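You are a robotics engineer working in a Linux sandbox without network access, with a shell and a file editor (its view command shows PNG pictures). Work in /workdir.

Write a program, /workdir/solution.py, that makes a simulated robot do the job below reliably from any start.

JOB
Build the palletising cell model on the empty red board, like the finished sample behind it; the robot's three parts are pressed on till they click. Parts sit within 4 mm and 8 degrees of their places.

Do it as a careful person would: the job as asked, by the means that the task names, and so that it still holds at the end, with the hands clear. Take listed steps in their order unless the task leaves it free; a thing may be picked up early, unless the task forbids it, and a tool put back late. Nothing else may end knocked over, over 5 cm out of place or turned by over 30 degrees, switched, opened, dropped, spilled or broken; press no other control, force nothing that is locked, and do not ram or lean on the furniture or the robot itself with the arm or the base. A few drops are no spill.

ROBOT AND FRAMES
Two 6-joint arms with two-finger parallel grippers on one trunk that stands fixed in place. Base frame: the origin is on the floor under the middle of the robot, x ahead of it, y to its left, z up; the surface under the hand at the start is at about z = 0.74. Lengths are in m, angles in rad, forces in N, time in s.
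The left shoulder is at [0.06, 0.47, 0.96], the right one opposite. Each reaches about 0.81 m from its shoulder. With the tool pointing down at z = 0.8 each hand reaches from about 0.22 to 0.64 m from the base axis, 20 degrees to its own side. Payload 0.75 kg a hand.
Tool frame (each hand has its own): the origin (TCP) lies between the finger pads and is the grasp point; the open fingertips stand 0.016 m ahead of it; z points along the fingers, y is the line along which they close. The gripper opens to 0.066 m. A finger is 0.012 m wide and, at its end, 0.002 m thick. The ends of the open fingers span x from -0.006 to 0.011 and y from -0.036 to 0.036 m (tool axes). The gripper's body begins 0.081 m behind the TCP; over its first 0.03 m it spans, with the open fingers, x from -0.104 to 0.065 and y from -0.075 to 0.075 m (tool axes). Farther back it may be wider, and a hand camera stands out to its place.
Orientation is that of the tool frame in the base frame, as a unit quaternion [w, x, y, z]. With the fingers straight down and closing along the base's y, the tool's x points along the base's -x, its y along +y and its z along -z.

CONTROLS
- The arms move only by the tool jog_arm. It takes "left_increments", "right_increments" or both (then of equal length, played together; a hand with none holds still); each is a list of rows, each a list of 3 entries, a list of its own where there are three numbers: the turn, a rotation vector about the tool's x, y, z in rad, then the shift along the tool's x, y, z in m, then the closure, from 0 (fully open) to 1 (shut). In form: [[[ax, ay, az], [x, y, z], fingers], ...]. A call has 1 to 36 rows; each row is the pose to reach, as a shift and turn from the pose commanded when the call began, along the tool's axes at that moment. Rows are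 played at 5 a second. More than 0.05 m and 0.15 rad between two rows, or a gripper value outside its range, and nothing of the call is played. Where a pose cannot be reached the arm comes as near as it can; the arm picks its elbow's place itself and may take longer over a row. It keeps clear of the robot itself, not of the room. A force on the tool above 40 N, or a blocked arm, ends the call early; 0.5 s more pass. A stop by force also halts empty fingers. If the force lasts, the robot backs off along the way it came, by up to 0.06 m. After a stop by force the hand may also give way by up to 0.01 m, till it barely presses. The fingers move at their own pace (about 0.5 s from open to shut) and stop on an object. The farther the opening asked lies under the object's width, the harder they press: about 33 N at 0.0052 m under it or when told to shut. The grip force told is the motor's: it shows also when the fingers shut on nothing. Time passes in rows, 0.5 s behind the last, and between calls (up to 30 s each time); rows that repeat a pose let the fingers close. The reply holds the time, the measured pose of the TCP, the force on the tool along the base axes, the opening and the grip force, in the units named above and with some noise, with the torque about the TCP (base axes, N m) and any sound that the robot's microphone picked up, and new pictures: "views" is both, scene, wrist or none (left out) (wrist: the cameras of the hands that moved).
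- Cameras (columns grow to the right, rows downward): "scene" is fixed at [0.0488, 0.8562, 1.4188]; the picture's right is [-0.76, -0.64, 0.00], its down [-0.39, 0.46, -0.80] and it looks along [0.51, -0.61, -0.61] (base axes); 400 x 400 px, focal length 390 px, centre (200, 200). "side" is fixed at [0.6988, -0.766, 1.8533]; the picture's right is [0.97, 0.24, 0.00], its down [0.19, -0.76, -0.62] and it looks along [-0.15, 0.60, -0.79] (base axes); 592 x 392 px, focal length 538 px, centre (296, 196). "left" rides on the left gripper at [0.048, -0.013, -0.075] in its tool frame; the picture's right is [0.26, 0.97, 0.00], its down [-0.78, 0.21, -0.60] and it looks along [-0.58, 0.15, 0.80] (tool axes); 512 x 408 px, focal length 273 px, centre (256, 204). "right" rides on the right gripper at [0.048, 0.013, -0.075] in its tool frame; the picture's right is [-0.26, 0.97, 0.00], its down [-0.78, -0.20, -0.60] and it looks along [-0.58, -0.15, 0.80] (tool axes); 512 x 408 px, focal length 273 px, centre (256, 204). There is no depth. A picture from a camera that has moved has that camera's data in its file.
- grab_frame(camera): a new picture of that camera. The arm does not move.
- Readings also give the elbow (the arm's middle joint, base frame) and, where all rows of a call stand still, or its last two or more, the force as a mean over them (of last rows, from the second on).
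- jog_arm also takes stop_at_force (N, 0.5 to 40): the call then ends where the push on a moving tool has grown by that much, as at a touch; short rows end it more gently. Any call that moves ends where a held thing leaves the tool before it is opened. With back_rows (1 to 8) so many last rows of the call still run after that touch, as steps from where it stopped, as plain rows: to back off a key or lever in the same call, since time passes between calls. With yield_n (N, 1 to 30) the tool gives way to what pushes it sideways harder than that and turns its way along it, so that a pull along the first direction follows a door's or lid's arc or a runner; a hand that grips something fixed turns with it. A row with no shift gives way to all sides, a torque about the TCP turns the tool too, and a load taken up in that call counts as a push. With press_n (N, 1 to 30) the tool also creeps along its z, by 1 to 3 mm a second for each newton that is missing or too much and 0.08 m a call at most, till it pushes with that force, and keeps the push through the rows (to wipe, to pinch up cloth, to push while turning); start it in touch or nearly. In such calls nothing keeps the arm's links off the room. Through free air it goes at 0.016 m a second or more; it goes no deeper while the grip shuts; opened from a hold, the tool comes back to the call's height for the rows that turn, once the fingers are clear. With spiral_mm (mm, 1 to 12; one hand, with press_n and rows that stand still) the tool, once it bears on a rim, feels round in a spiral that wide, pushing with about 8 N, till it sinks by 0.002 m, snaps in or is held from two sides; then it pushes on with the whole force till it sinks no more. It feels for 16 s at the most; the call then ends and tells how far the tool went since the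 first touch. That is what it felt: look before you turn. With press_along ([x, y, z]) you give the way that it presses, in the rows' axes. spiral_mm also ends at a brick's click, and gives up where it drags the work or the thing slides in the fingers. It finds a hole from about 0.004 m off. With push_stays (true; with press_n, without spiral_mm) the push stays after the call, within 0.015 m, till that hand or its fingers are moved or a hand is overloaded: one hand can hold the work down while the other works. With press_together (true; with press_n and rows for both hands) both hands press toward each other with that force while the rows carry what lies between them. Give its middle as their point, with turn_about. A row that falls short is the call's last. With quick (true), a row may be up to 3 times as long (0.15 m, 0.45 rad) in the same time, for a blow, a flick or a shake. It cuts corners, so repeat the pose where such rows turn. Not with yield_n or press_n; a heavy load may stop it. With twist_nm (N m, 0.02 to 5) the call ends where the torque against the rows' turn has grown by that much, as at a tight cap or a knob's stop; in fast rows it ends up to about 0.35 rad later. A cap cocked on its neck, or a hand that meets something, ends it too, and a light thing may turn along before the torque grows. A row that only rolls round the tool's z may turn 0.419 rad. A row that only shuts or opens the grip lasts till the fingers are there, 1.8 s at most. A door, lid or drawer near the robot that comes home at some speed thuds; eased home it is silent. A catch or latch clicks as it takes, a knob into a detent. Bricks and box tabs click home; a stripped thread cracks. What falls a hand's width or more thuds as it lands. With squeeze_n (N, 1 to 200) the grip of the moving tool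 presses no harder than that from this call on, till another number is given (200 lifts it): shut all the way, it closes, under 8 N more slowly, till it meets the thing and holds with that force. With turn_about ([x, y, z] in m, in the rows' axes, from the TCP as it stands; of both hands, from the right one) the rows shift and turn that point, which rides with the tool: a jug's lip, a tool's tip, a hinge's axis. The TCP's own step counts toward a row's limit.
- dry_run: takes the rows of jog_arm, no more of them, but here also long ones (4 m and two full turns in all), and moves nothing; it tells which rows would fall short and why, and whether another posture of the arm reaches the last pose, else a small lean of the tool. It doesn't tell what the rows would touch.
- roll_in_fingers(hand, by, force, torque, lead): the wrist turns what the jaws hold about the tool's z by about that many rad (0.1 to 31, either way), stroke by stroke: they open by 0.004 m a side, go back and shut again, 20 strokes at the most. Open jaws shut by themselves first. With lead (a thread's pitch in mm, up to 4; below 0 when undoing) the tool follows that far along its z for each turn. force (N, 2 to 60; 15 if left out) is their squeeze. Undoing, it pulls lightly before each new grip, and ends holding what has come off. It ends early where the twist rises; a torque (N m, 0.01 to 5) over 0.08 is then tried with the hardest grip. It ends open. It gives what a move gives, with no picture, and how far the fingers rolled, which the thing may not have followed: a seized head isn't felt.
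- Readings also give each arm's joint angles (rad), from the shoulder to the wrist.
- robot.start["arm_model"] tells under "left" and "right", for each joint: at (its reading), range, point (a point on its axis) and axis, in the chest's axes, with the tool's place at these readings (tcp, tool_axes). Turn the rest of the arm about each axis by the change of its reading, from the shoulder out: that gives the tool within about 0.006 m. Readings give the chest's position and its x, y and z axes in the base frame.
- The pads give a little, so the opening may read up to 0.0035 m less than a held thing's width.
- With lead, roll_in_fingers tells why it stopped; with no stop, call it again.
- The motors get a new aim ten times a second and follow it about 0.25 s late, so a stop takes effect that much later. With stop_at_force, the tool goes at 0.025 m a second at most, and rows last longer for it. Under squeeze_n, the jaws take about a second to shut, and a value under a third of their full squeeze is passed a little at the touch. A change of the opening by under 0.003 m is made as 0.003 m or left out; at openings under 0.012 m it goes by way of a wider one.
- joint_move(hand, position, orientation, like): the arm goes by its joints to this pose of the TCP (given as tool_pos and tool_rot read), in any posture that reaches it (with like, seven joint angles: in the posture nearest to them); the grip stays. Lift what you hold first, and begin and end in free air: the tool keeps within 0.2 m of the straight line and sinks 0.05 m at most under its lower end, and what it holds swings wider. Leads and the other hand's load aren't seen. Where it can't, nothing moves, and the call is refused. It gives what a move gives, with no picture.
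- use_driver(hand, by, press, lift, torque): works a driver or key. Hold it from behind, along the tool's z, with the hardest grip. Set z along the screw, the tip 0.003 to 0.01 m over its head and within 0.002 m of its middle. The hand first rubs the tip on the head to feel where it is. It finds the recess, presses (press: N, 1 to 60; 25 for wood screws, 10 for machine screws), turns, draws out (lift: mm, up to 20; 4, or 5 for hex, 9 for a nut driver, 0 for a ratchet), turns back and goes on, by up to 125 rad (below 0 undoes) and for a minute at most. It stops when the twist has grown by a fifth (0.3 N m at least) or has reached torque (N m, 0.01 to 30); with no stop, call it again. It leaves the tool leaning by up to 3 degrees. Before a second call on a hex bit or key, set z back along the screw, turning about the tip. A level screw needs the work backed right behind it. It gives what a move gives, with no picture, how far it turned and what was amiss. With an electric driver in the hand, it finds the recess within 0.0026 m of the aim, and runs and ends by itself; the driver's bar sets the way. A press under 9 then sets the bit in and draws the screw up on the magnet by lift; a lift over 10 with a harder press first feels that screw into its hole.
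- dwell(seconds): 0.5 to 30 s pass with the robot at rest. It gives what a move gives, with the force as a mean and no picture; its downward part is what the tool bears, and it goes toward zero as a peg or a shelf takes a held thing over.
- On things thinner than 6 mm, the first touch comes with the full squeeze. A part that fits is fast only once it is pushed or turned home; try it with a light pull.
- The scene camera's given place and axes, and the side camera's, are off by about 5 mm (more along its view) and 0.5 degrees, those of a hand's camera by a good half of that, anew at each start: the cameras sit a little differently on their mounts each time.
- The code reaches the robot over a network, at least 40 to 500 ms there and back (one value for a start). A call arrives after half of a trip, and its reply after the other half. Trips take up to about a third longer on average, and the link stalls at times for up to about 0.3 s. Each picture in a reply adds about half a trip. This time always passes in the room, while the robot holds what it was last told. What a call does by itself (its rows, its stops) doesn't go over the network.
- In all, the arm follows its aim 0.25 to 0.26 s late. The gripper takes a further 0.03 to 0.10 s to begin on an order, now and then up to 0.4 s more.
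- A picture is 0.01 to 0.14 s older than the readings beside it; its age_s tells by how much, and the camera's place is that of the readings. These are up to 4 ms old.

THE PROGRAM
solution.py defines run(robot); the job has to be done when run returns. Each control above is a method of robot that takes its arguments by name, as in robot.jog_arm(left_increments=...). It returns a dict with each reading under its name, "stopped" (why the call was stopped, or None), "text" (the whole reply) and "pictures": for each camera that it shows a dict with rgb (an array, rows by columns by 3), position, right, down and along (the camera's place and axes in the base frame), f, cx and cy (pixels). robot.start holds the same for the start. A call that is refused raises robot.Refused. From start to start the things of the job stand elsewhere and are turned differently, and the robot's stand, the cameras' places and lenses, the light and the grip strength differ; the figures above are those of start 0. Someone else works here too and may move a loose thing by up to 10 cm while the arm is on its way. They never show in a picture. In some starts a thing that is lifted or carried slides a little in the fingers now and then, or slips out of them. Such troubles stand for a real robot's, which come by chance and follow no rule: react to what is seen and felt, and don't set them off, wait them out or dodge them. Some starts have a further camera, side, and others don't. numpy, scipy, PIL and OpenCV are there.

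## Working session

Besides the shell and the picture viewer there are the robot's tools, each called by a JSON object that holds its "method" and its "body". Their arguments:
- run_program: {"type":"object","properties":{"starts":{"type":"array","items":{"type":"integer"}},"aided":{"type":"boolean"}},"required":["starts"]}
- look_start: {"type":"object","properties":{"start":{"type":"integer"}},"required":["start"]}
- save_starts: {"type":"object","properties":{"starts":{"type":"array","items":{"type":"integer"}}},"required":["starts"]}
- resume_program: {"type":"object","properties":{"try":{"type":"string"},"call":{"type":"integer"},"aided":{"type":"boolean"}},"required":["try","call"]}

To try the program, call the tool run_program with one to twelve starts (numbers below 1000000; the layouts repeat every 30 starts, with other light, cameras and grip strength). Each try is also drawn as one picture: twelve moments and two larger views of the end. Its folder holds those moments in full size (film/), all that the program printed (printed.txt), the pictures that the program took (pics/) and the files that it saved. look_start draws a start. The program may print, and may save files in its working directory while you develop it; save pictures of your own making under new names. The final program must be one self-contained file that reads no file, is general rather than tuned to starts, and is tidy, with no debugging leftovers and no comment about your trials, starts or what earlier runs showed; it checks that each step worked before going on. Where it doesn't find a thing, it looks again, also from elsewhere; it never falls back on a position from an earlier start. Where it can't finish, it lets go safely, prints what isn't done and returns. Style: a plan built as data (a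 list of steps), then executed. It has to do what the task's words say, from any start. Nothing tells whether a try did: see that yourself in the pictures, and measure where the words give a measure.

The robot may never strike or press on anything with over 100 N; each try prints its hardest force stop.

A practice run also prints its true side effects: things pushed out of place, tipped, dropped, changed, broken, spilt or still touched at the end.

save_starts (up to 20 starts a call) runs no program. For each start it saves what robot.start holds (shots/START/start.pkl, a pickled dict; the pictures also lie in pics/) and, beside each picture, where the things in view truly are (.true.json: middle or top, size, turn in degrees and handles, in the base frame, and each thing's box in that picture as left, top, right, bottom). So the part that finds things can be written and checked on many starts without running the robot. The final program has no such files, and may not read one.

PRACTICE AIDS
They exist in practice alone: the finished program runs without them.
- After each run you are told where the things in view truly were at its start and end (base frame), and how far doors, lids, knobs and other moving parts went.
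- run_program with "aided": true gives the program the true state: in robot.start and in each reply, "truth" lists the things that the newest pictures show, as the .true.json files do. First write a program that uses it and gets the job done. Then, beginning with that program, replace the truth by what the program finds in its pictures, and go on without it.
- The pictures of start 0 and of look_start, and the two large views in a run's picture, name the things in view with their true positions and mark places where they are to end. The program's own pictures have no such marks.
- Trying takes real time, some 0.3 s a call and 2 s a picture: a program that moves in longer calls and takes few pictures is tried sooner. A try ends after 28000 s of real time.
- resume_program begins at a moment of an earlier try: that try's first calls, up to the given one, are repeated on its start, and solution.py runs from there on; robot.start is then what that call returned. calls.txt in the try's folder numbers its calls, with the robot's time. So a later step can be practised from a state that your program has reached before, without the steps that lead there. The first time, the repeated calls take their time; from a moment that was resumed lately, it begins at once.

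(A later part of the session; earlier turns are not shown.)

View /workdir/view/a.png

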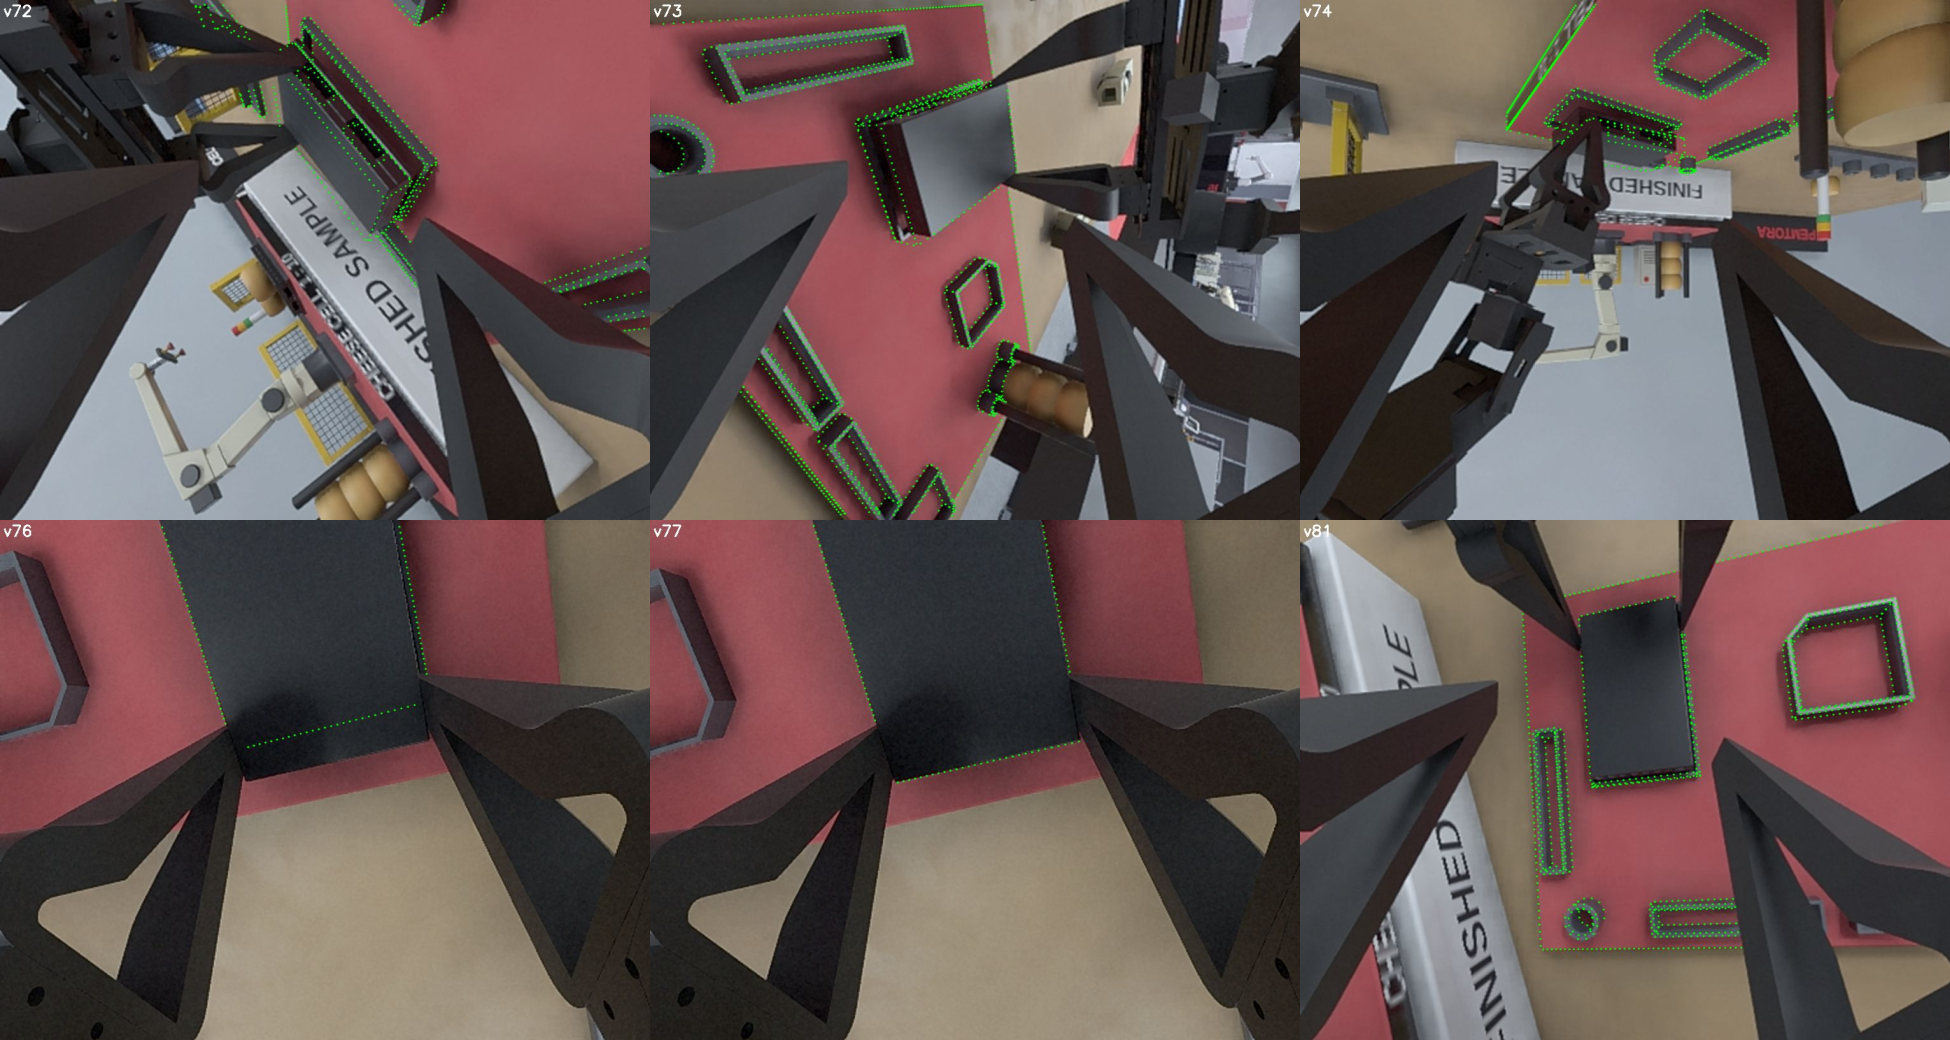

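```bash
cd /workdir && wc -l src/*.py && cat dev/mk.sh
```

```text
   243 src/a_geom.py
   181 src/b_vision.py
   113 src/c_search.py
    90 src/d_models.py
   119 src/e_kinematics.py
   166 src/f_belief.py
   177 src/g_arm.py
   140 src/h_kinds.py
   142 src/i_room.py
   201 src/j_routes.py
   292 src/k_world.py
   139 src/l_mover.py
   134 src/m_scout.py
   278 src/n_hands.py
   196 src/o_builder.py
    11 src/p_run.py
  2622 total
#!/bin/sh
cd /workdir; cat src/[a-y]_*.py dev/lab.py ${1:+dev/$1.py} > solution.py; python -m py_compile solution.py
```

```bash
cd /workdir && cat src/g_arm.py src/h_kinds.py
```

```text
# ---------------------------------------------------------------- moving an arm

SAG = np.array([0, -2.7, -1.0, -10, -5.5, -15]) * 1e-3
PLAY = np.array([2.8, 5.5, 0.5, 2.5, 3.0, 3.5]) * 1e-3
PLAY_UNDER_LOAD = np.array([0, 1.5, 1.1, 0, 0, 0]) * 1e-3
AIM_NOISE = np.array([1.3, 2.0, 3.5, 2.0, 3.0, 2.0]) * 1e-3
STIFFNESS = np.array([150, 230, 260, 45, 130, 10])
EMPTY = 0.0025
PAD = np.array([0.003, 0.0, 0.008])
WORTH_MOVING = np.array([0.5, 0.8, 1.2, 1.5, 1.5, 2.5]) * 1e-3


def joint_line(start, goal, step):
    return np.linspace(start, goal, int(np.abs(goal - start) @ [1, 1, 0.8, 0.4, 0.4, 0.3] / step) + 2)[1:]


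class Arm:
    """One arm. Poses are where the tool truly is; joint play and sag are allowed for."""

    def __init__(self, robot, name, belief):
        self.robot, self.name, self.side = robot, name, SIDES[name]
        self.calibration = Calibration(belief, self.side)
        self.q, self.clicked, self.adrift, self.mishaps = None, False, False, []
        self.lag_state, self.lag_cov = np.zeros((6, 2)), np.tile(np.eye(2) * 0.003 ** 2, (6, 1, 1))
        self.read(robot.start)
        self.closure = 1 - min(self.width / FULL_OPENING, 1.0)
        self.aim = self.q + self.lag(self.q, 0)

    def read(self, reply):
        seven = reply[self.name + "_joint angles"]
        w, x, y, z = reply[self.name + "_tool_rot"]
        self.width, self.force = reply[self.name + "_width"], np.array(reply[self.name + "_contact_force"])
        self.set_reading(pose(Rotation.from_quat([x, y, z, w]).as_matrix(), reply[self.name + "_tool_pos"]),
                         np.delete(seven, 2), 0.9e-3, 0.6e-3)

    def set_reading(self, T, q, turn_noise, joint_noise):
        weight = np.r_[[1 / turn_noise] * 3, [1 / 0.12e-3] * 3]
        chain = links(self.side, q)
        J = jacobian(chain) * weight[:, None]
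        q = q + np.linalg.solve(J.T @ J + np.eye(6) / joint_noise ** 2, J.T @ (weight * twist_between(chain.tool, T)))
        travelled = 0.0 if self.q is None else np.abs(q - self.q) @ [1, 1, 1, 0.5, 0.5, 0.3]
        if travelled > 0.005:
            self.calibration.moved_by(travelled)
            self.lag_cov += np.eye(2) * 0.002 ** 2 * min(1, travelled / 0.3)
        self.q = q

    @property
    def pose(self):
        return self.calibration.tool(self.q)

    @property
    def span(self):
        """The width of what the fingers hold, as the pads give a little."""
        return self.width + 0.0012

    def slopes(self):
        return self.calibration.slopes(self.q)

    def lag(self, q, heading):
        """How far the command has to lead each joint that moves the given way (0: rests mid-play)."""
        torque = weight_torques(links(self.side, q))
        play = PLAY + PLAY_UNDER_LOAD * np.abs(torque) + self.lag_state[:, 1]
        return SAG * torque + self.lag_state[:, 0] + heading * np.maximum(play, 0.001)

    def learn_lag(self, lead, heading):
        surprise = lead - self.lag(self.q, heading)
        for j in np.flatnonzero(heading):
            h = np.array([1, heading[j]])
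            gain = self.lag_cov[j] @ h / (h @ self.lag_cov[j] @ h + AIM_NOISE[j] ** 2)
            self.lag_state[j] += gain * np.clip(surprise[j], -0.01, 0.01)
            self.lag_cov[j] += np.eye(2) * 0.0003 ** 2 - np.outer(gain, h @ self.lag_cov[j])

    def swing(self, goal):
        """Goes straight by the joints to those readings."""
        heading = np.where(np.abs(goal - self.q) > 0.05, np.sign(goal - self.q), 0)
        aim = np.clip(goal + self.lag(goal, heading), JOINT_LOW + 0.005, JOINT_HIGH - 0.005)
        if self.adrift or min(self.q[4] * np.sign(aim[4]), abs(aim[4])) < 0.12:
            self.move_joints(aim)
        self.play([aim] * 3)

    def move_joints(self, aim):
        """Unlike rows, joint moves tell which way the wrist is to bend, and do not build on the last command."""
        for q in joint_line(self.aim, aim, 0.8):
            T = links(self.side, q).tool
            x, y, z, w = Rotation.from_matrix(T[:3, :3]).as_quat().tolist()
            try:
                reply = self.robot.joint_move(hand=self.name, position=T[:3, 3].tolist(), orientation=[w, x, y, z],
                                              like=np.insert(q, 2, 0).tolist())
            except self.robot.Refused:
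                self.play([q])
            else:
                self.adrift = False
                self.finish_move(reply, q, True)

    def finish_move(self, reply, aim, free):
        """Takes in the reply to a move; tells whether the move ran to its end. If a free one did not, that is trouble."""
        self.read(reply)
        reset, short = "now the measured one" in reply["text"], "out of reach" in reply["text"]
        self.aim = self.q if reset else self.q + self.lag(self.q, 0) if short else aim
        self.adrift |= reset or short
        self.clicked |= "snap" in reply["text"]
        if self.closure == 1 and self.width < EMPTY:
            raise Trouble("there is nothing between the fingers")
        if free and (reply["stopped"] or short):
            raise Trouble(reply["stopped"] or "the arm did not get there")
        return not (reply["stopped"] or short)

    def play(self, aims, free=True):
        """Plays commanded joint angles as rows, with more rows where they lie far apart; tells whether all were played."""
        rows = []
        for a, b in zip([self.aim, *aims], aims):
            span = np.abs(b - a) @ np.linalg.norm(jacobian(links(self.side, (a + b) / 2)).reshape(2, 3, 6), axis=1).T
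            rows += list(np.linspace(a, b, int(max(span / [0.14, 0.045])) + 2)[1:])
        for first in range(0, len(rows), 36):
            back, part = inv(links(self.side, self.aim).tool), rows[first:first + 36]
            steps = [back @ links(self.side, aim).tool for aim in part]
            try:
                reply = self.robot.jog_arm(**{self.name + "_increments": [
                    [rotvec(T[:3, :3]).tolist(), T[:3, 3].tolist(), self.closure] for T in steps]})
            except self.robot.Refused as refusal:
                raise Trouble(f"the robot refused a move: {refusal}") from None
            if not self.finish_move(reply, part[-1], free):
                return False
        return True

    def glide(self, target, step=0.012, free=True):
        """Moves the tool straight to the target, and then rests each joint in the middle of its play."""
        start, q, aims = self.pose, self.q, []
        span = twist_between(start, target)
        count = int(min(30, 1 + max(norm(span[3:]) / step, norm(span[:3]) / 0.07)))
        shares = np.r_[np.arange(1, count) / count, 1 - 0.2 / count, 1]
        heading, anchor = np.zeros(6), self.q
        for share in shares:
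            q = self.calibration.joints(blend(start, target, share), q)
            going = np.abs(q - anchor) > WORTH_MOVING
            heading, anchor = np.where(going, np.sign(q - anchor), heading), np.where(going, q, anchor)
            aims.append(q + self.lag(q, heading))
        self.play(aims + [aims[-1]] * 2 + [q + self.lag(q, 0)], free)
        if free:
            self.learn_lag(aims[-1] - self.q, heading)

    def settle(self, target, tolerance, focus=PAD, step=0.012):
        """Glides to the target and corrects till the readings agree, above all at the focus (tool frame)."""
        for _ in range(5):
            miss, turn = apply(target, focus) - apply(self.pose, focus), twist_between(self.pose, target)[:3]
            if norm(np.r_[miss * [1, 1, 0.6], 0.03 * turn]) < tolerance:
                break
            self.glide(target, step)

    def come(self, target, tolerance, focus=PAD):
        """Gets straight above the target, and then comes down to it."""
        offset = apply(self.pose, focus) - apply(target, focus)
        if norm(offset[:2]) > 0.002 and offset[2] > 0.008:
            self.glide(shifted(target, offset[2] * Z))
        self.settle(target, tolerance, focus)

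    def push(self, q, point, force):
        """Aims so far beyond the readings q that the hand, if it is held there, bears on the point with that force."""
        wrench = np.r_[np.cross(point - self.pose[:3, 3], force), force]
        aim = q + self.lag(q, 0) + jacobian(links(self.side, q)).T @ wrench / STIFFNESS
        return self.play([*np.linspace(self.aim, aim, 4)[1:], aim], False)

    def rest(self):
        self.finish_move(self.robot.dwell(seconds=0.5), self.aim, False)

    def grip(self, opening):
        closure = 1 - min(float(opening) / FULL_OPENING, 1.0)
        if closure != self.closure:
            self.closure = closure
            self.play([self.aim] * 3, False)

    def look(self):
        picture = Picture(self.robot.grab_frame(camera=self.name)["pictures"][self.name])
        self.set_reading(picture.camera @ inv(nominal_mount(self.side)), self.q, 0.3e-3, 0.01)
        return picture


# ---------------------------------------------------------------- how each kind of part is held and where it goes

FINGER_ROOM = 0.014
BODY = Shape(HAND_BODY)
FINGERTIP = np.array([(8.76, 0, 15.55), (-1.18, 0, 15.55)]) * MM


def pinch(centre, closing, width, cost=0.0, floor=None):
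    """Where the pads may hold a part (mm), and how poor a hold that is.

    A floor (its normal, and how far beyond the centre it lies) keeps the fingertips from going farther.
    """
    return np.array(centre) * MM, unit(np.array(closing, float)), width * MM, cost, floor


class Kind:
    """A kind of thing: its shape, the turns that leave it the same, how it rests and how it is held."""

    def __init__(self, name, pieces, paint, spins=1, pinches=(), lying=(), look_alikes=1, found=1, steady=1):
        """It rests upright or on the sides in lying; so many of these rests it is found in, and so many are steady."""
        self.name, self.paint, self.pinches = name, PAINT[paint], pinches
        self.pieces, self.shape = pieces, Shape(pieces)
        self.spins = np.array([at(yaw=360 * i / spins) for i in range(spins)])
        self.look_alikes = [at(yaw=360 * i / look_alikes) for i in range(look_alikes)]
        self.round = spins > 4
        volumes = [ConvexHull(piece).volume for piece in self.shape.pieces]
        self.mass = np.average([piece.mean(0) for piece in self.shape.pieces], 0, volumes)
        self.rests = [self.rest_on(np.array(down, float)) for down in (-Z, *lying)]
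        self.first_rests, self.steady = self.rests[:found], self.rests[:steady]
        self.stands = steady > 0 and norm(self.mass[:2]) < 0.01

    def rest_on(self, down):
        """The pose in which it lies on level ground, on the face of its hull nearest to that side."""
        faces = ConvexHull(self.shape.corners).equations
        faces = faces[faces[:, :3] @ down > math.cos(20 * DEG)]
        face = faces[np.argmax(faces[:, :3] @ self.mass + faces[:, 3] + 0.02 * faces[:, :3] @ down)]
        return pose(turn_onto(face[:3], -Z), (0, 0, -face[3]))

    def skin(self):
        return self.shape.skin(0.004)

    def load(self):
        return self.shape.skin(0.008)

    def span(self, tool, width):
        """How wide the part is within the sweep of fingers that open for that width (inf: the hand itself is in the way)."""
        skin = apply(inv(tool), self.skin)
        x, wide, behind = skin[:, 0], np.abs(skin[:, 1]), FINGERTIP[0, 2] - skin[:, 2]
        swept = ((behind > 0) & (x < 0.009 + 0.2 * behind) & (x > -0.001 - 0.35 * behind)
                 & (wide < width / 2 + 0.012 + 0.35 * behind))
        return 2 * wide[swept].max(initial=0) if BODY.distance(skin, 0.01).min() > 0.008 else np.inf

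    def grasps(self):
        """Tool poses in the part's frame at which nothing but the pads touches it, with their widths and costs."""
        found = []
        for centre, closing, width, cost, floor in self.pinches:
            down = -X if abs(closing[2]) > 0.9 else unit(closing * closing[2] - Z)
            for y, angle in itertools.product((closing, -closing)[:1 if self.round else 2], range(0, 360, 10)):
                z = rot(y * angle * DEG) @ down
                R = np.array([np.cross(y, z), y, z]).T
                tool = pose(R, centre - R @ PAD)
                if floor:
                    inward = floor[0] * np.sign(floor[0] @ z)
                    if inward @ z < 0.6:
                        continue
                    tool = shifted(tool, z * (floor[1] * MM - ((apply(tool, FINGERTIP) - centre) @ inward).max()) / (inward @ z))
                if self.span(tool, width) < width + 0.0018:
                    found.append((tool, width, cost))
        return found


def spokes(z, width, cost=0.0):
    return [pinch((0, 0, z), rot_z(a * DEG)[:, 0], width, cost) for a in range(0, 180, 15)]


BEAM = (0.982, 0, 0.191)
KINDS = {kind.name: kind for kind in (
    Kind("board", BOARD, "red"),
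    Kind("fence rack", FENCE_RACK, "slate", 2),
    Kind("rod rack", ROD_RACK, "slate", 2),
    Kind("wheel", WHEEL, "cheese", 24, [pinch((0, 0, 13), Y, 41), pinch((0, 0, 16), Y, 41, 0.5),
                                        pinch((8, 0, 12), Z, 24, 1.5), pinch((0, 0, 17), Y, 40.5, 1.5, (X, 0)),
                                        pinch((0, 0, 19), Y, 39, 2.5, (X, -6))], [X]),
    Kind("post", POST, "black", 24, [pinch((0, 0, z), Y, 10, cost) for z, cost in (
        (95, 0.5), (88, 0.15), (70, 0), (50, 0), (30, 0.3), (12, 0.5))]
         + [pinch((0, 0, z), Y, 10, 1.5, (X, 3.2)) for z in (82, 55, 25)], [X], steady=0),
    Kind("beacon", BEACON, "white", 24, [pinch((0, 0, 90), Y, 15), pinch((0, 0, 78), Y, 15)] + [
        pinch((0, 0, z), Y, 12.2, 0.3) for z in (50, 32, 14)]
         + [pinch((0, 0, 82), Y, 15, 1.5, (X, 5)), pinch((0, 0, 45), Y, 12.2, 1.5, (X, 4.5))], [X], steady=0),
    Kind("pallet", PALLET, "black", 2, [pinch((0, y, z), X, 56, abs(y) / 60 + (z - 12) / 8)
                                        for y in (0, -20, 20, -38, 38) for z in (12, 15)]
         + [pinch((x, y, 7.8), Z, 16, 1.5) for x, y in ((18, 0), (0, 38))], [X, Y]),
    Kind("fence", FENCE, "yellow", 2, [pinch((x, 0, z), Y, 9, cost) for x, z, cost in (
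        (0, 75, 0), (-18, 75, 0.1), (18, 75, 0.1), (-34, 75, 0.2), (34, 75, 0.2), (-35, 55, 0.4), (35, 55, 0.4),
        (-35, 32, 0.5), (35, 32, 0.5), (-33, 9, 0.5), (33, 9, 0.5), (0, 8, 0.5))]
         + [pinch((35.6, 0, z), X, 6.8, 2.5, (Y, -1)) for z in (41, 59)] + [pinch((0, 0, 77), Z, 9.9, 3, (Y, -1))], [Y], steady=0),
    Kind("cabinet", CABINET, "grey", 1, [pinch((x, 0, z), Y, 32, abs(x) / 60) for x in (0, -14, 14) for z in (72, 45, 16)]
         + [pinch((0, 0, z), X, 50, 0.2) for z in (72, 45, 16)], [X, -X, Y, -Y, Z], 2, steady=5),
    Kind("base", BASE, "black", 1, spokes(27, 39.6) + [
        pinch((0, 0, 43), axis, 16, 0.8) for axis in (X, Y)] + [
        pinch((0, 0, 9), axis, 46, 1.0) for axis in (X, Y)], [X, -X, Y, -Y], 4),
    Kind("upper arm", UPPER_ARM, "cream", 1, [
        pinch((0, 0, 40), Y, 34, 0.2), pinch((-2, 0, 66), Y, 19.6), pinch((-4, 0, 82), Y, 19.6, 0.1),
        pinch((-6, 0, 93), Y, 19.6, 0.3), pinch((-2.7, 0, 65), BEAM, 22.6, 0.2), pinch((-5.6, 0, 80), BEAM, 22.6, 0.2),
        pinch((-7.9, 0, 92), BEAM, 22.6, 0.4),
        pinch((0, 0, 6), Y, 31, 0.6)] + spokes(18.3, 38.2, 0.5)[::2], [Y, -Y, X, -X], found=3, steady=3),
    Kind("forearm", FOREARM, "cream", 1, [
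        pinch((0, 0, 30.3), Y, 28.8), pinch((0, 0, 7), Y, 23.2, 0.6)] + [
        pinch((x, 0, 40.5), Y, 15.4, x / 100) for x in (48, 70, 95)] + [
        pinch((x, 0, z), (-0.03, 0, 1), width, x / 100) for x, z, width in ((48, 40.2, 15.4), (70, 40.8, 14.4), (95, 41.5, 13.3))],
        [Y, -Y, Z], found=3, steady=3),
)}

Step = namedtuple("Step", "name kind seat depth after clicks aside", defaults=((), False, (0, 0, 0)))
BASE_HEIGHT, UPPER_ARM_HEIGHT = 36.0, 102.0
UPPER_ARM_SEAT = at(*BASE_SEAT, DECK + BASE_HEIGHT)
PLAN = (
    [Step(f"magazine wheel {i + 1}", "wheel", at(*MAGAZINE, DECK + 14 + 24 * i), 0.0, (f"magazine wheel {i}",)[:i])
       for i in range(3)]
    + [Step(f"post {i + 1}", "post", at(*seat, DECK), 0.014, ("magazine wheel 3",), aside=(*(seat - MAGAZINE) * 0.3 * MM, 0))
       for i, seat in enumerate(POST_SEATS)]
    + [Step("pallet", "pallet", at(*PALLET_SEAT, DECK), 0.005)]
    + [Step(f"pallet wheel {i + 1}", "wheel", at(*PALLET_SEAT, DECK + 16) @ at(y=y), 0.0, ("pallet",))
       for i, y in enumerate((24, -24))]
    + [Step("base", "base", at(*BASE_SEAT, DECK), 0.010, clicks=True)]
    + [Step("beacon", "beacon", at(*BEACON_SEAT, DECK), 0.014),
       Step("cabinet", "cabinet", at(*CABINET_SEAT, DECK), 0.010)]
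    + [Step(f"fence {i + 1}", "fence", at(x, y, DECK, yaw), 0.010) for i, (x, y, yaw) in enumerate(FENCE_SEATS)]
    + [Step("upper arm", "upper arm", UPPER_ARM_SEAT, 0.012, ("base",), True),
       Step("forearm", "forearm", UPPER_ARM_SEAT @ at(-9.8, 0, UPPER_ARM_HEIGHT), 0.012, ("upper arm",), True)])
KINDS["sample"] = Kind("sample", moved(BOARD[:2] + PLINTH + [
    piece for step in PLAN for piece in moved(KINDS[step.kind].pieces, step.seat)], at(z=PLINTH_HEIGHT)), "red")
RACKS = {"fence rack": [("fence", slot) for slot in FENCE_RACK_SLOTS],
         "rod rack": list(zip(("post", "post", "post", "beacon"), ROD_RACK_SLOTS))}
LOOSE = ["board", "sample", *RACKS, *["wheel"] * 5, "forearm", "upper arm", "cabinet", "pallet", "base"]
```

```bash
cd /workdir && cat src/n_hands.py src/o_builder.py src/p_run.py
```

```text
# ---------------------------------------------------------------- handling the parts

GRIP_ERROR, EASE = 0.0032, 0.0055
HOVER, IN_LEAD, ENGAGED = 0.0045, 0.0015, 0.0048
TRIES = 6


class Place(namedtuple("Place", "support seat depth clicks aside", defaults=(0.0, False, np.zeros(3)))):
    """Where a part is to be set down: a pose on a support (or on the table), in a socket of that depth."""

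    def goal(self, height=0.0):
        return shifted(self.support.pose @ self.seat if self.support else self.seat, height * Z)

    def tool(self, thing, height):
        return self.goal(height) @ inv(thing.local)

    def height_of(self, thing):
        return (thing.pose - self.goal())[2, 3]

    def holds(self, thing, distance, angle):
        """Whether the thing is within that distance and angle of this place."""
        kind, T = thing.kind, self.goal()
        R = T[:3, :3].T @ thing.pose[:3, :3]
        turn = math.acos(min(1, R[2, 2])) if kind.round else min(norm(rotvec(R @ spin[:3, :3])) for spin in kind.spins)
        return turn < angle and norm((thing.pose[:3, 3] - T[:3, 3]) * [1, 1, 0.7]) < distance


def hold_on(thing):
    return Hold(thing.parent, inv(thing.local), thing.parent.span, 0.0)


def way_out(tool):
    """The way in which open fingers leave a part: between straight back and straight up."""
    return unit(Z - tool[2, 1] * tool[:3, 1] - tool[:3, 2])


class Hands:
    """Picks parts up, passes them over and puts them in place, checking each move."""

    def __init__(self, world, scout):
        self.world, self.scout = world, scout

    def see(self, arm, thing):
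        return self.scout.expect(self.world.look(arm), thing)

    def shut_on(self, thing, hold):
        """Brings the open fingers round the part and shuts them."""
        arm = hold.arm
        arm.settle(thing.pose @ hold.tool, 0.001, step=0.008)
        if norm(apply(thing.pose @ hold.tool, PAD) - apply(arm.pose, PAD)) > 0.004:
            raise Trouble("something is in the fingers' way")
        arm.grip(0)
        if not hold.width * (0.5 if hold.askew else 1) - GRIP_ERROR < arm.span < hold.width + GRIP_ERROR:
            raise Trouble(f"the fingers did not close on the {thing.kind.name} as they should")
        self.take(arm, thing, apply(hold.tool, PAD))
        if hold.askew:
            pad = apply(arm.pose, PAD)
            thing.loosen(spread([1 * DEG, 1 * DEG, 3 * DEG], [2 * MM, 2 * MM, 0.3 * MM], pivot=pad - thing.pose[:3, 3]))
            thing.or_else = [turned_about(thing.pose, pad, share * hold.askew * Z) for share in (0.33, 0.67, 1)]
            self.world.sight(thing, self.world.look(arm), True)
            thing.or_else = []

    def take(self, arm, thing, pinched):
        """The part rides with the hand from now on; the fingers have drawn its pinched point to their middle."""
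        tool, point = arm.pose, apply(thing.pose, pinched)
        thing.attach(arm)
        thing.fallen = True
        thing.loosen(spread(0.8 * DEG, [0.5 * MM, 2 * MM, 0.5 * MM], tool[:3, :3], point - thing.pose[:3, 3]))
        across_pads = tool[:3, 1] @ (slopes_at(thing, point) - slopes_at(arm, point))[3:]
        weight = np.array([[(0.3 * MM) ** -2]])
        self.world.belief.learn(across_pads[None], weight, weight[0] * (tool[:3, 1] @ (tool[:3, 3] - point)))

    def let_go(self, arm, away=None, distance=0.022):
        """Opens the fingers a little and draws them off."""
        if arm.closure == 1:
            arm.grip(opening_for(arm.span))
        arm.glide(shifted(arm.pose, distance * (way_out(arm.pose) if away is None else away)), 0.008, False)

    def pick(self, thing, hold):
        arm, world, rack = hold.arm, self.world, thing.parent

        def before():
            tool = thing.pose @ hold.tool
            return shifted(tool, 0.018 * way_out(tool))

        Mover(world, arm).rise()
        arm.grip(FULL_OPENING)
        Mover(world, arm).approach(before(), 0.025)
        view = world.look(arm)
        seen = self.scout.expect(view, thing)
        if seen is False:
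            seen = self.scout.confirm(thing, [world.other(arm)])
        self.scout.check_round(view, thing.middle, [thing, rack])
        if hold_costs(arm, (thing.pose @ hold.tool)[None], np.array([hold.width]), world.relief([thing]), True)[0] == np.inf:
            raise Trouble(f"there is no room to take the {thing.kind.name} that way")
        arm.grip(opening_for(hold.width))
        arm.come(before(), 0.002)
        if not (self.see(arm, thing) or seen):
            self.scout.confirm(thing, [world.other(arm)])
        try:
            arm.settle(before(), 0.003)
            self.shut_on(thing, hold)
        except Trouble:
            thing.disturb(2 * DEG, 2 * MM)
            self.let_go(arm)
            raise
        arm.glide(shifted(arm.pose, 0.02 * Z), 0.003, False)
        if rack:
            rack.disturb(0.5 * DEG, 0.7 * MM)
        Mover(world, arm).rise()
        self.check_grip(thing)

    def check_grip(self, thing, view=None):
        """Makes sure how the part lies in the fingers; if the hand's own camera finds it amiss, the other one looks."""
        world, scout = self.world, self.scout
        if scout.expect(view or world.look(thing.parent), thing) is False and not any(
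                scout.expect(view, thing) for view in scout.views_of(thing, [world.other(thing.parent)], 2)):
            raise Trouble(f"the {thing.kind.name} does not show where the hand should hold it")

    def hand_over(self, thing, meeting):
        world, giver, hold = self.world, thing.parent, meeting.taker
        taker, mover = hold.arm, Mover(self.world, thing.parent)

        def before(distance):
            return thing.pose @ hold.tool @ pose(p=-distance * Z)

        mover.travel(mover.joints(meeting.giver_pose))
        seen = self.see(giver, thing)
        Mover(world, taker).rise()
        taker.grip(FULL_OPENING)
        mover = Mover(world, taker)
        mover.travel(mover.joints(before(0.06)))
        thing.disturbed = True
        if not (self.see(taker, thing) or seen):
            raise Trouble(f"the {thing.kind.name} does not show where the hand should hold it")
        if hands_apart(inv(thing.local), giver.width, hold.tool, hold.width) < 0.01:
            raise Trouble(f"the {thing.kind.name} has slid, and leaves no room for the other hand")
        try:
            taker.grip(opening_for(hold.width))
            taker.settle(before(0.045), 0.003)
            taker.settle(before(0.02), 0.002)
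            self.see(taker, thing)
            taker.settle(before(0.02), 0.003)
            self.shut_on(thing, hold)
        except Trouble:
            self.let_go(taker, -taker.pose[:3, 2], 0.06)
            raise
        giver.rest()
        self.let_go(giver, -giver.pose[:3, 2], 0.06)
        taker.rest()
        thing.disturb(1.5 * DEG, 0.7 * MM)

    def put(self, thing, place):
        """Sets the held part down at the place, presses it on if it has to click, and lets go."""
        world, arm, eyes, grip = self.world, thing.parent, [], thing.local
        hover, aside = place.depth + HOVER, world.board.pose[:3, :3] @ place.aside
        Mover(world, arm).approach(shifted(place.tool(thing, hover), aside), 0.025)
        view = world.look(arm)
        if place.support:
            self.scout.expect(view, world.board)
        self.check_grip(thing, view)
        self.check_hold(thing, place, grip)
        arm.come(shifted(place.tool(thing, hover + 0.003), aside), 0.002, thing.local[:3, 3])
        arm.clicked = False
        for _ in range(TRIES):
            self.line_up(thing, place, eyes, grip)
            if self.seat(thing, place, [world.other(arm)] * bool(eyes) + [arm]):
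                break
            arm.glide(shifted(arm.pose, (hover - place.height_of(thing)) * Z), 0.003, False)
            thing.disturb(1 * DEG, 0.5 * MM)
        else:
            raise Trouble(f"the {thing.kind.name} does not go in")
        if thing.held:
            self.ease(thing, place)
        arm.grip(opening_for(arm.span - EASE))
        self.let_go(arm)
        Mover(world, arm).rise()
        arm.grip(FULL_OPENING)

    def check_hold(self, thing, place, grip):
        """Trouble if the part has slid so far from that grip that the hand has no room at the place any more."""
        thing.turn_right_way()
        slid = twist_between(inv(grip), inv(thing.local))
        if norm(slid[:3]) > 20 * DEG or norm(slid[3:]) > 0.006 and hold_costs(
                thing.parent, place.tool(thing, 0.002)[None], np.array([thing.parent.span]), self.world.relief(), True)[0] == np.inf:
            raise Trouble(f"the {thing.kind.name} does not lie in the fingers as it seemed to")

    def watch(self, arms, thing, place):
        """Looks at the part and its place from these hands; tells whether the part showed."""
        seen = False
        for arm in arms:
            view = self.world.look(arm)
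            self.scout.take_bearings(view, thing)
            if place.support not in (None, self.world.board):
                self.world.sight(place.support, view, place.support.disturbed)
            seen |= bool(self.world.sight(thing, view, True))
        return seen

    def doubt(self, thing, place):
        """The spread of the part's foot against its place, in the level direction in which it is widest."""
        foot = thing.pose[:3, 3]
        variances, ways = np.linalg.eigh(self.world.belief.doubt((slopes_at(thing, foot) - slopes_at(place.support, foot))[3:5]))
        return math.sqrt(max(variances[1], 0)) * np.r_[ways[:, 1], 0]

    def line_up(self, thing, place, eyes, grip):
        """Brings the part right over its place. The other hand looks on, from a new side each time."""
        world, arm, other = self.world, thing.parent, self.world.other(thing.parent)
        seen, foot = self.watch([arm], thing, place), thing.kind.load[apply(thing.pose, thing.kind.load)[:, 2] < place.goal(0.04)[2, 3]]
        for views in range(3):
            doubt = self.doubt(thing, place)
            if seen and (not place.support or (views or not place.depth) and norm(doubt) < (0.45 if place.depth else 0.9) * MM):
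                break
            if not self.scout.go_to_see([other], some(apply(thing.pose, foot if len(foot) else thing.kind.load)), but=[thing],
                                        dip=30 * DEG, earlier=eyes[-3:], across=unit(doubt)):
                break
            eyes.append(world.cameras[other].pose[:3, 3])
            seen |= self.watch([other], thing, place)
        if not seen and place.support:
            raise Trouble(f"the {thing.kind.name} does not show where the hand should hold it")
        self.check_hold(thing, place, grip)
        off = norm((thing.pose - place.goal())[:2, 3])
        arm.settle(place.tool(thing, place.depth + HOVER), 0.0007, thing.local[:3, 3], 0.004)
        if off > 0.004 and place.support:
            self.watch([other] * bool(eyes) + [arm], thing, place)
            arm.settle(place.tool(thing, place.depth + HOVER), 0.0007, thing.local[:3, 3], 0.004)

    def seat(self, thing, place, watchers):
        """Lowers the part into its place; tells whether it is home. If not, the hand still holds it."""
        arm, hold = thing.parent, hold_on(thing)
        sunk = self.lower(thing, place)
        if place.depth:
            self.world.board.disturb(0.2 * DEG, 0.5 * MM)
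        if not (arm.clicked or place.clicks and sunk > ENGAGED):
            if place.depth and sunk < (IN_LEAD if thing.kind.stands else ENGAGED):
                return False
            self.ease(thing, place)
            home = not place.support or self.watch(watchers, thing, place) and place.holds(thing, 0.0022 + 0.002 * place.clicks, 4 * DEG)
            if home and not place.clicks:
                return True
            self.shut_on(thing, hold)
            if not home:
                return False
        return self.press(thing, place)

    def lower(self, thing, place):
        """Lowers the held part gently as far as it goes; tells how deep it is in the socket."""
        arm, stalls = thing.parent, 0
        if not place.depth:
            arm.settle(place.tool(thing, 0.001), 0.0007, thing.local[:3, 3], 0.002)
        while stalls < 2 and place.depth and place.height_of(thing) > 0.0022 and not arm.clicked:
            height = place.height_of(thing)
            arm.glide(place.tool(thing, max(min(height, place.depth + 0.001) - 0.0055, 0)), 0.002, False)
            stalls += place.height_of(thing) > height - 0.0015
        return place.depth - place.height_of(thing)

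    def ease(self, thing, place):
        """Takes the push off and parts the fingers a little, so that the part sinks home by its weight."""
        arm = thing.parent
        arm.push(arm.q, thing.pose[:3, 3], 0 * Z)
        thing.attach(None)
        arm.grip(arm.width + EASE)
        fall = max(place.height_of(thing), 0)
        thing.loosen(spread(1.5 * DEG, [1.2 * MM, 1.2 * MM, 1 * MM + fall]))
        thing.disturbed, thing.or_else = True, [shifted(thing.pose, -fall * Z)]

    def press(self, thing, place):
        """Pushes the part straight down, harder and harder; tells whether it clicked."""
        arm, sideways = thing.parent, np.zeros(3)
        start, q = arm.pose, arm.q
        for force in (8, 16, 22, 27, 31, 35, 42, 55):
            q = arm.calibration.joints(shifted(start, (arm.pose - start)[2, 3] * Z), q)
            if arm.clicked or not arm.push(q, place.goal()[:3, 3], force * (sideways - Z)):
                break
            sideways += 0.25 * arm.force * [1, 1, 0] / max(force, 16)
        self.world.board.disturb(0.7 * DEG, 2 * MM)
        return arm.clicked


# ---------------------------------------------------------------- working through the plan

MOST_MOVES = 14
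IN_SOCKET = spread(0.6 * DEG, 0.35 * MM)


class Builder:
    """Carries out the steps of a plan, one checked move at a time."""

    def __init__(self, robot):
        self.world = World(robot)
        self.scout = Scout(self.world)
        self.hands = Hands(self.world, self.scout)
        self.placed, self.moves = {}, Counter()

    def seat(self, step):
        return self.world.board.pose @ step.seat

    def router(self, step, but=(), beside=()):
        relief = self.world.relief(but, [(KINDS[other.kind].shape, self.seat(other)) for other in beside])
        return Router(self.world.arms, KINDS[step.kind], relief, self.seat(step), step.clicks)

    def access(self, step, beside=()):
        """How awkward it is to put this step's part in place, were those of the other steps there already."""
        router = self.router(step, beside=beside)
        return min([route.cost for route in router.finishes(router.all_holds)[:1]] + [20])

    def ordered(self, plan):
        """The steps in an order in which each leaves room for the later ones, found from the last to the first."""
        alone, left, order = {step.name: self.access(step) for step in plan}, list(plan), []
        while left:
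            harms = []
            for step in reversed(left):
                if not any(step.name in other.after for other in left):
                    harms.append((self.access(step, [other for other in left if other is not step]) - alone[step.name], step))
                    if harms[-1][0] < 0.5:
                        break
            last = min(harms, key=lambda harm: harm[0])[1]
            left, order = [step for step in left if step is not last], [last] + order
        return order

    def stock(self, step):
        return [thing for thing in self.world.things if thing.kind.name == step.kind and thing not in self.placed.values()]

    def best_pick(self, step, lenient):
        """The part that is best taken for the step, and its route."""
        options = [(NO_ROUTE, None)]
        for thing in self.stock(step):
            if thing.known:
                router = self.router(step, [thing])
                options.append((router.route(router.picks(thing.pose, lenient), lenient), thing))
        return min(options, key=lambda option: option[0].cost)

    def next_pick(self, plan):
        """The first step that can be done now and does not shut out an earlier one, with its part and route."""
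        ready = [step for step in plan if step.name not in self.placed and self.moves[step.name] < MOST_MOVES
                 and all(name in self.placed for name in step.after)]
        for lenient in (False, True):
            for i, step in enumerate(ready):
                route, thing = self.best_pick(step, lenient)
                if route.hold and (lenient or all(self.access(skipped, [step]) < self.access(skipped) + 3 for skipped in ready[:i])):
                    return step, thing, route
        return None

    def place_for(self, step, plan, T):
        """The place that the pose T stands for; a part that clicks onto another is measured against that one."""
        below = next((other for other in plan if step.clicks and other.name in step.after), None)
        support, origin = (self.placed[below.name], self.seat(below)) if below else (self.world.board, self.world.board.pose)
        return Place(support, inv(origin) @ T, step.depth, step.clicks, np.array(step.aside, float))

    @contextlib.contextmanager
    def trying(self, arm, tool):
        """If this goes wrong, that pose of the hand is less liked from then on."""
        try:
            yield
        except Trouble:
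            arm.mishaps.append(tool)
            raise

    def carry_on(self, step, thing, plan):
        """Takes the held part one move nearer to its place; where there is no way, it is set down."""
        hold, router = hold_on(thing), self.router(step)
        then = self.moves[step.name] <= MOST_MOVES and router.route([hold], True).then or router.anywhere(hold)
        if not then or self.moves[step.name] > MOST_MOVES + 3:
            raise Stuck(f"the {step.name} cannot be set down")
        if isinstance(then, Pass):
            with self.trying(hold.arm, then.giver_pose):
                self.hands.hand_over(thing, then)
            return
        place = self.place_for(step, plan, then.pose) if then.final else Place(None, then.pose)
        with self.trying(hold.arm, then.pose @ hold.tool):
            self.hands.put(thing, place)
            if not then.final:
                return
            if place.depth:
                thing.put(place.goal(), IN_SOCKET, self.world.board)
            else:
                thing.disturb(1 * DEG, 0.7 * MM)
                if self.hands.watch([hold.arm], thing, place) and not place.holds(thing, 0.003, 4 * DEG):
                    raise Trouble("it has shifted as the fingers left it")
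                thing.attach(self.world.board)
        self.placed[step.name] = thing

    def recover(self):
        """After trouble: notes what has been dropped, and looks for what is lost."""
        world = self.world
        for arm in world.arms:
            if arm.closure == 1 and (arm.width < EMPTY or not world.riders(arm)):
                for thing in world.riders(arm):
                    world.lose(thing, True)
                arm.grip(opening_for(arm.span))
            Mover(world, arm).rise()
        for thing in world.things:
            if thing.lost and not thing.hunted:
                thing.hunted = True
                self.scout.hunt([thing], thing.middle * [1, 1, 0] + TABLE_Z * Z)
                thing.hunted = thing.lost

    def audit(self, plan):
        """Looks again at the parts that nothing holds in place; those that do not sit right are to be done again."""
        world = self.world
        steps = [step for step in plan if step.name in self.placed
                 and not any(step.name in other.after and other.name in self.placed and other.seat[2, 3] > step.seat[2, 3]
                             for other in plan)]
        things = [self.placed[step.name] for step in steps]
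        for thing in things:
            thing.disturb(0.5 * DEG, 0.5 * MM)
        for step, thing in zip(steps, things):
            missed = 0
            for view in self.scout.views_of(thing, world.arms, 3 * thing.disturbed):
                self.scout.take_bearings(view)
                missed += world.sight(thing, view, True) is False
                for other in things:
                    if other.disturbed and view.shows(other, 0.9) and norm(other.middle - view.pose[:3, 3]) < 0.28:
                        world.sight(other, view)
                if not thing.disturbed:
                    break
            if thing.disturbed and missed > 1:
                world.lose(thing, True)
            thing.turn_right_way()
            if thing.lost or not (step.clicks or Place(world.board, step.seat).holds(thing, 0.0035, 7 * DEG)):
                print(f"{step.name}: it does not sit right any more")
                thing.attach(None)
                del self.placed[step.name]

    def work(self, plan):
        """Makes one move after another, till no step of the plan can be taken further."""
        while True:
            held = next((thing for thing in self.world.things if thing.held), None)
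            if not held:
                choice = self.next_pick(plan)
                if not choice:
                    return
                step, thing, route = choice
            self.moves[step.name] += 1
            try:
                if held:
                    self.carry_on(step, held, plan)
                elif not thing.way_known:
                    self.scout.inspect(thing)
                else:
                    with self.trying(route.hold.arm, thing.pose @ route.hold.tool):
                        self.hands.pick(thing, route.hold)
            except Trouble as trouble:
                print(f"{step.name}: {trouble}")
                with contextlib.suppress(Trouble):
                    self.recover()

    def build(self, plan):
        self.scout.survey()
        if self.world.board.lost:
            raise Stuck("the board is not to be found")
        plan = self.ordered(plan)
        for _ in range(3):
            self.work(plan)
            self.audit(plan)
            if len(self.placed) == len(plan):
                return
            lost = [thing for thing in self.world.things if thing.lost and thing.kind.pinches]
            for thing in lost:
                thing.fallen = True
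            self.scout.hunt(lost)

    def clear_hands(self):
        """Leaves what is still held as low as it can be brought, and takes both hands home."""
        for arm in self.world.arms * 3:
            with contextlib.suppress(Trouble):
                for thing in self.world.riders(arm):
                    fall = self.world.relief().gap(apply(arm.pose, self.world.carried(arm)), 0.0).min()
                    arm.glide(shifted(arm.pose, min(0.002 - fall, 0) * Z), 0.005, False)
                    thing.attach(None)
                    self.hands.let_go(arm)
                if np.abs(arm.q - PARK).max() > 0.1:
                    Mover(self.world, arm).travel(PARK)


def run(robot):
    builder = Builder(robot)
    try:
        builder.build(PLAN)
    except (Stuck, Trouble) as trouble:
        print(trouble)
    builder.clear_hands()
    missing = [step.name for step in PLAN if step.name not in builder.placed]
    print("Not done: " + ", ".join(missing) if missing else "The model is built.")
```

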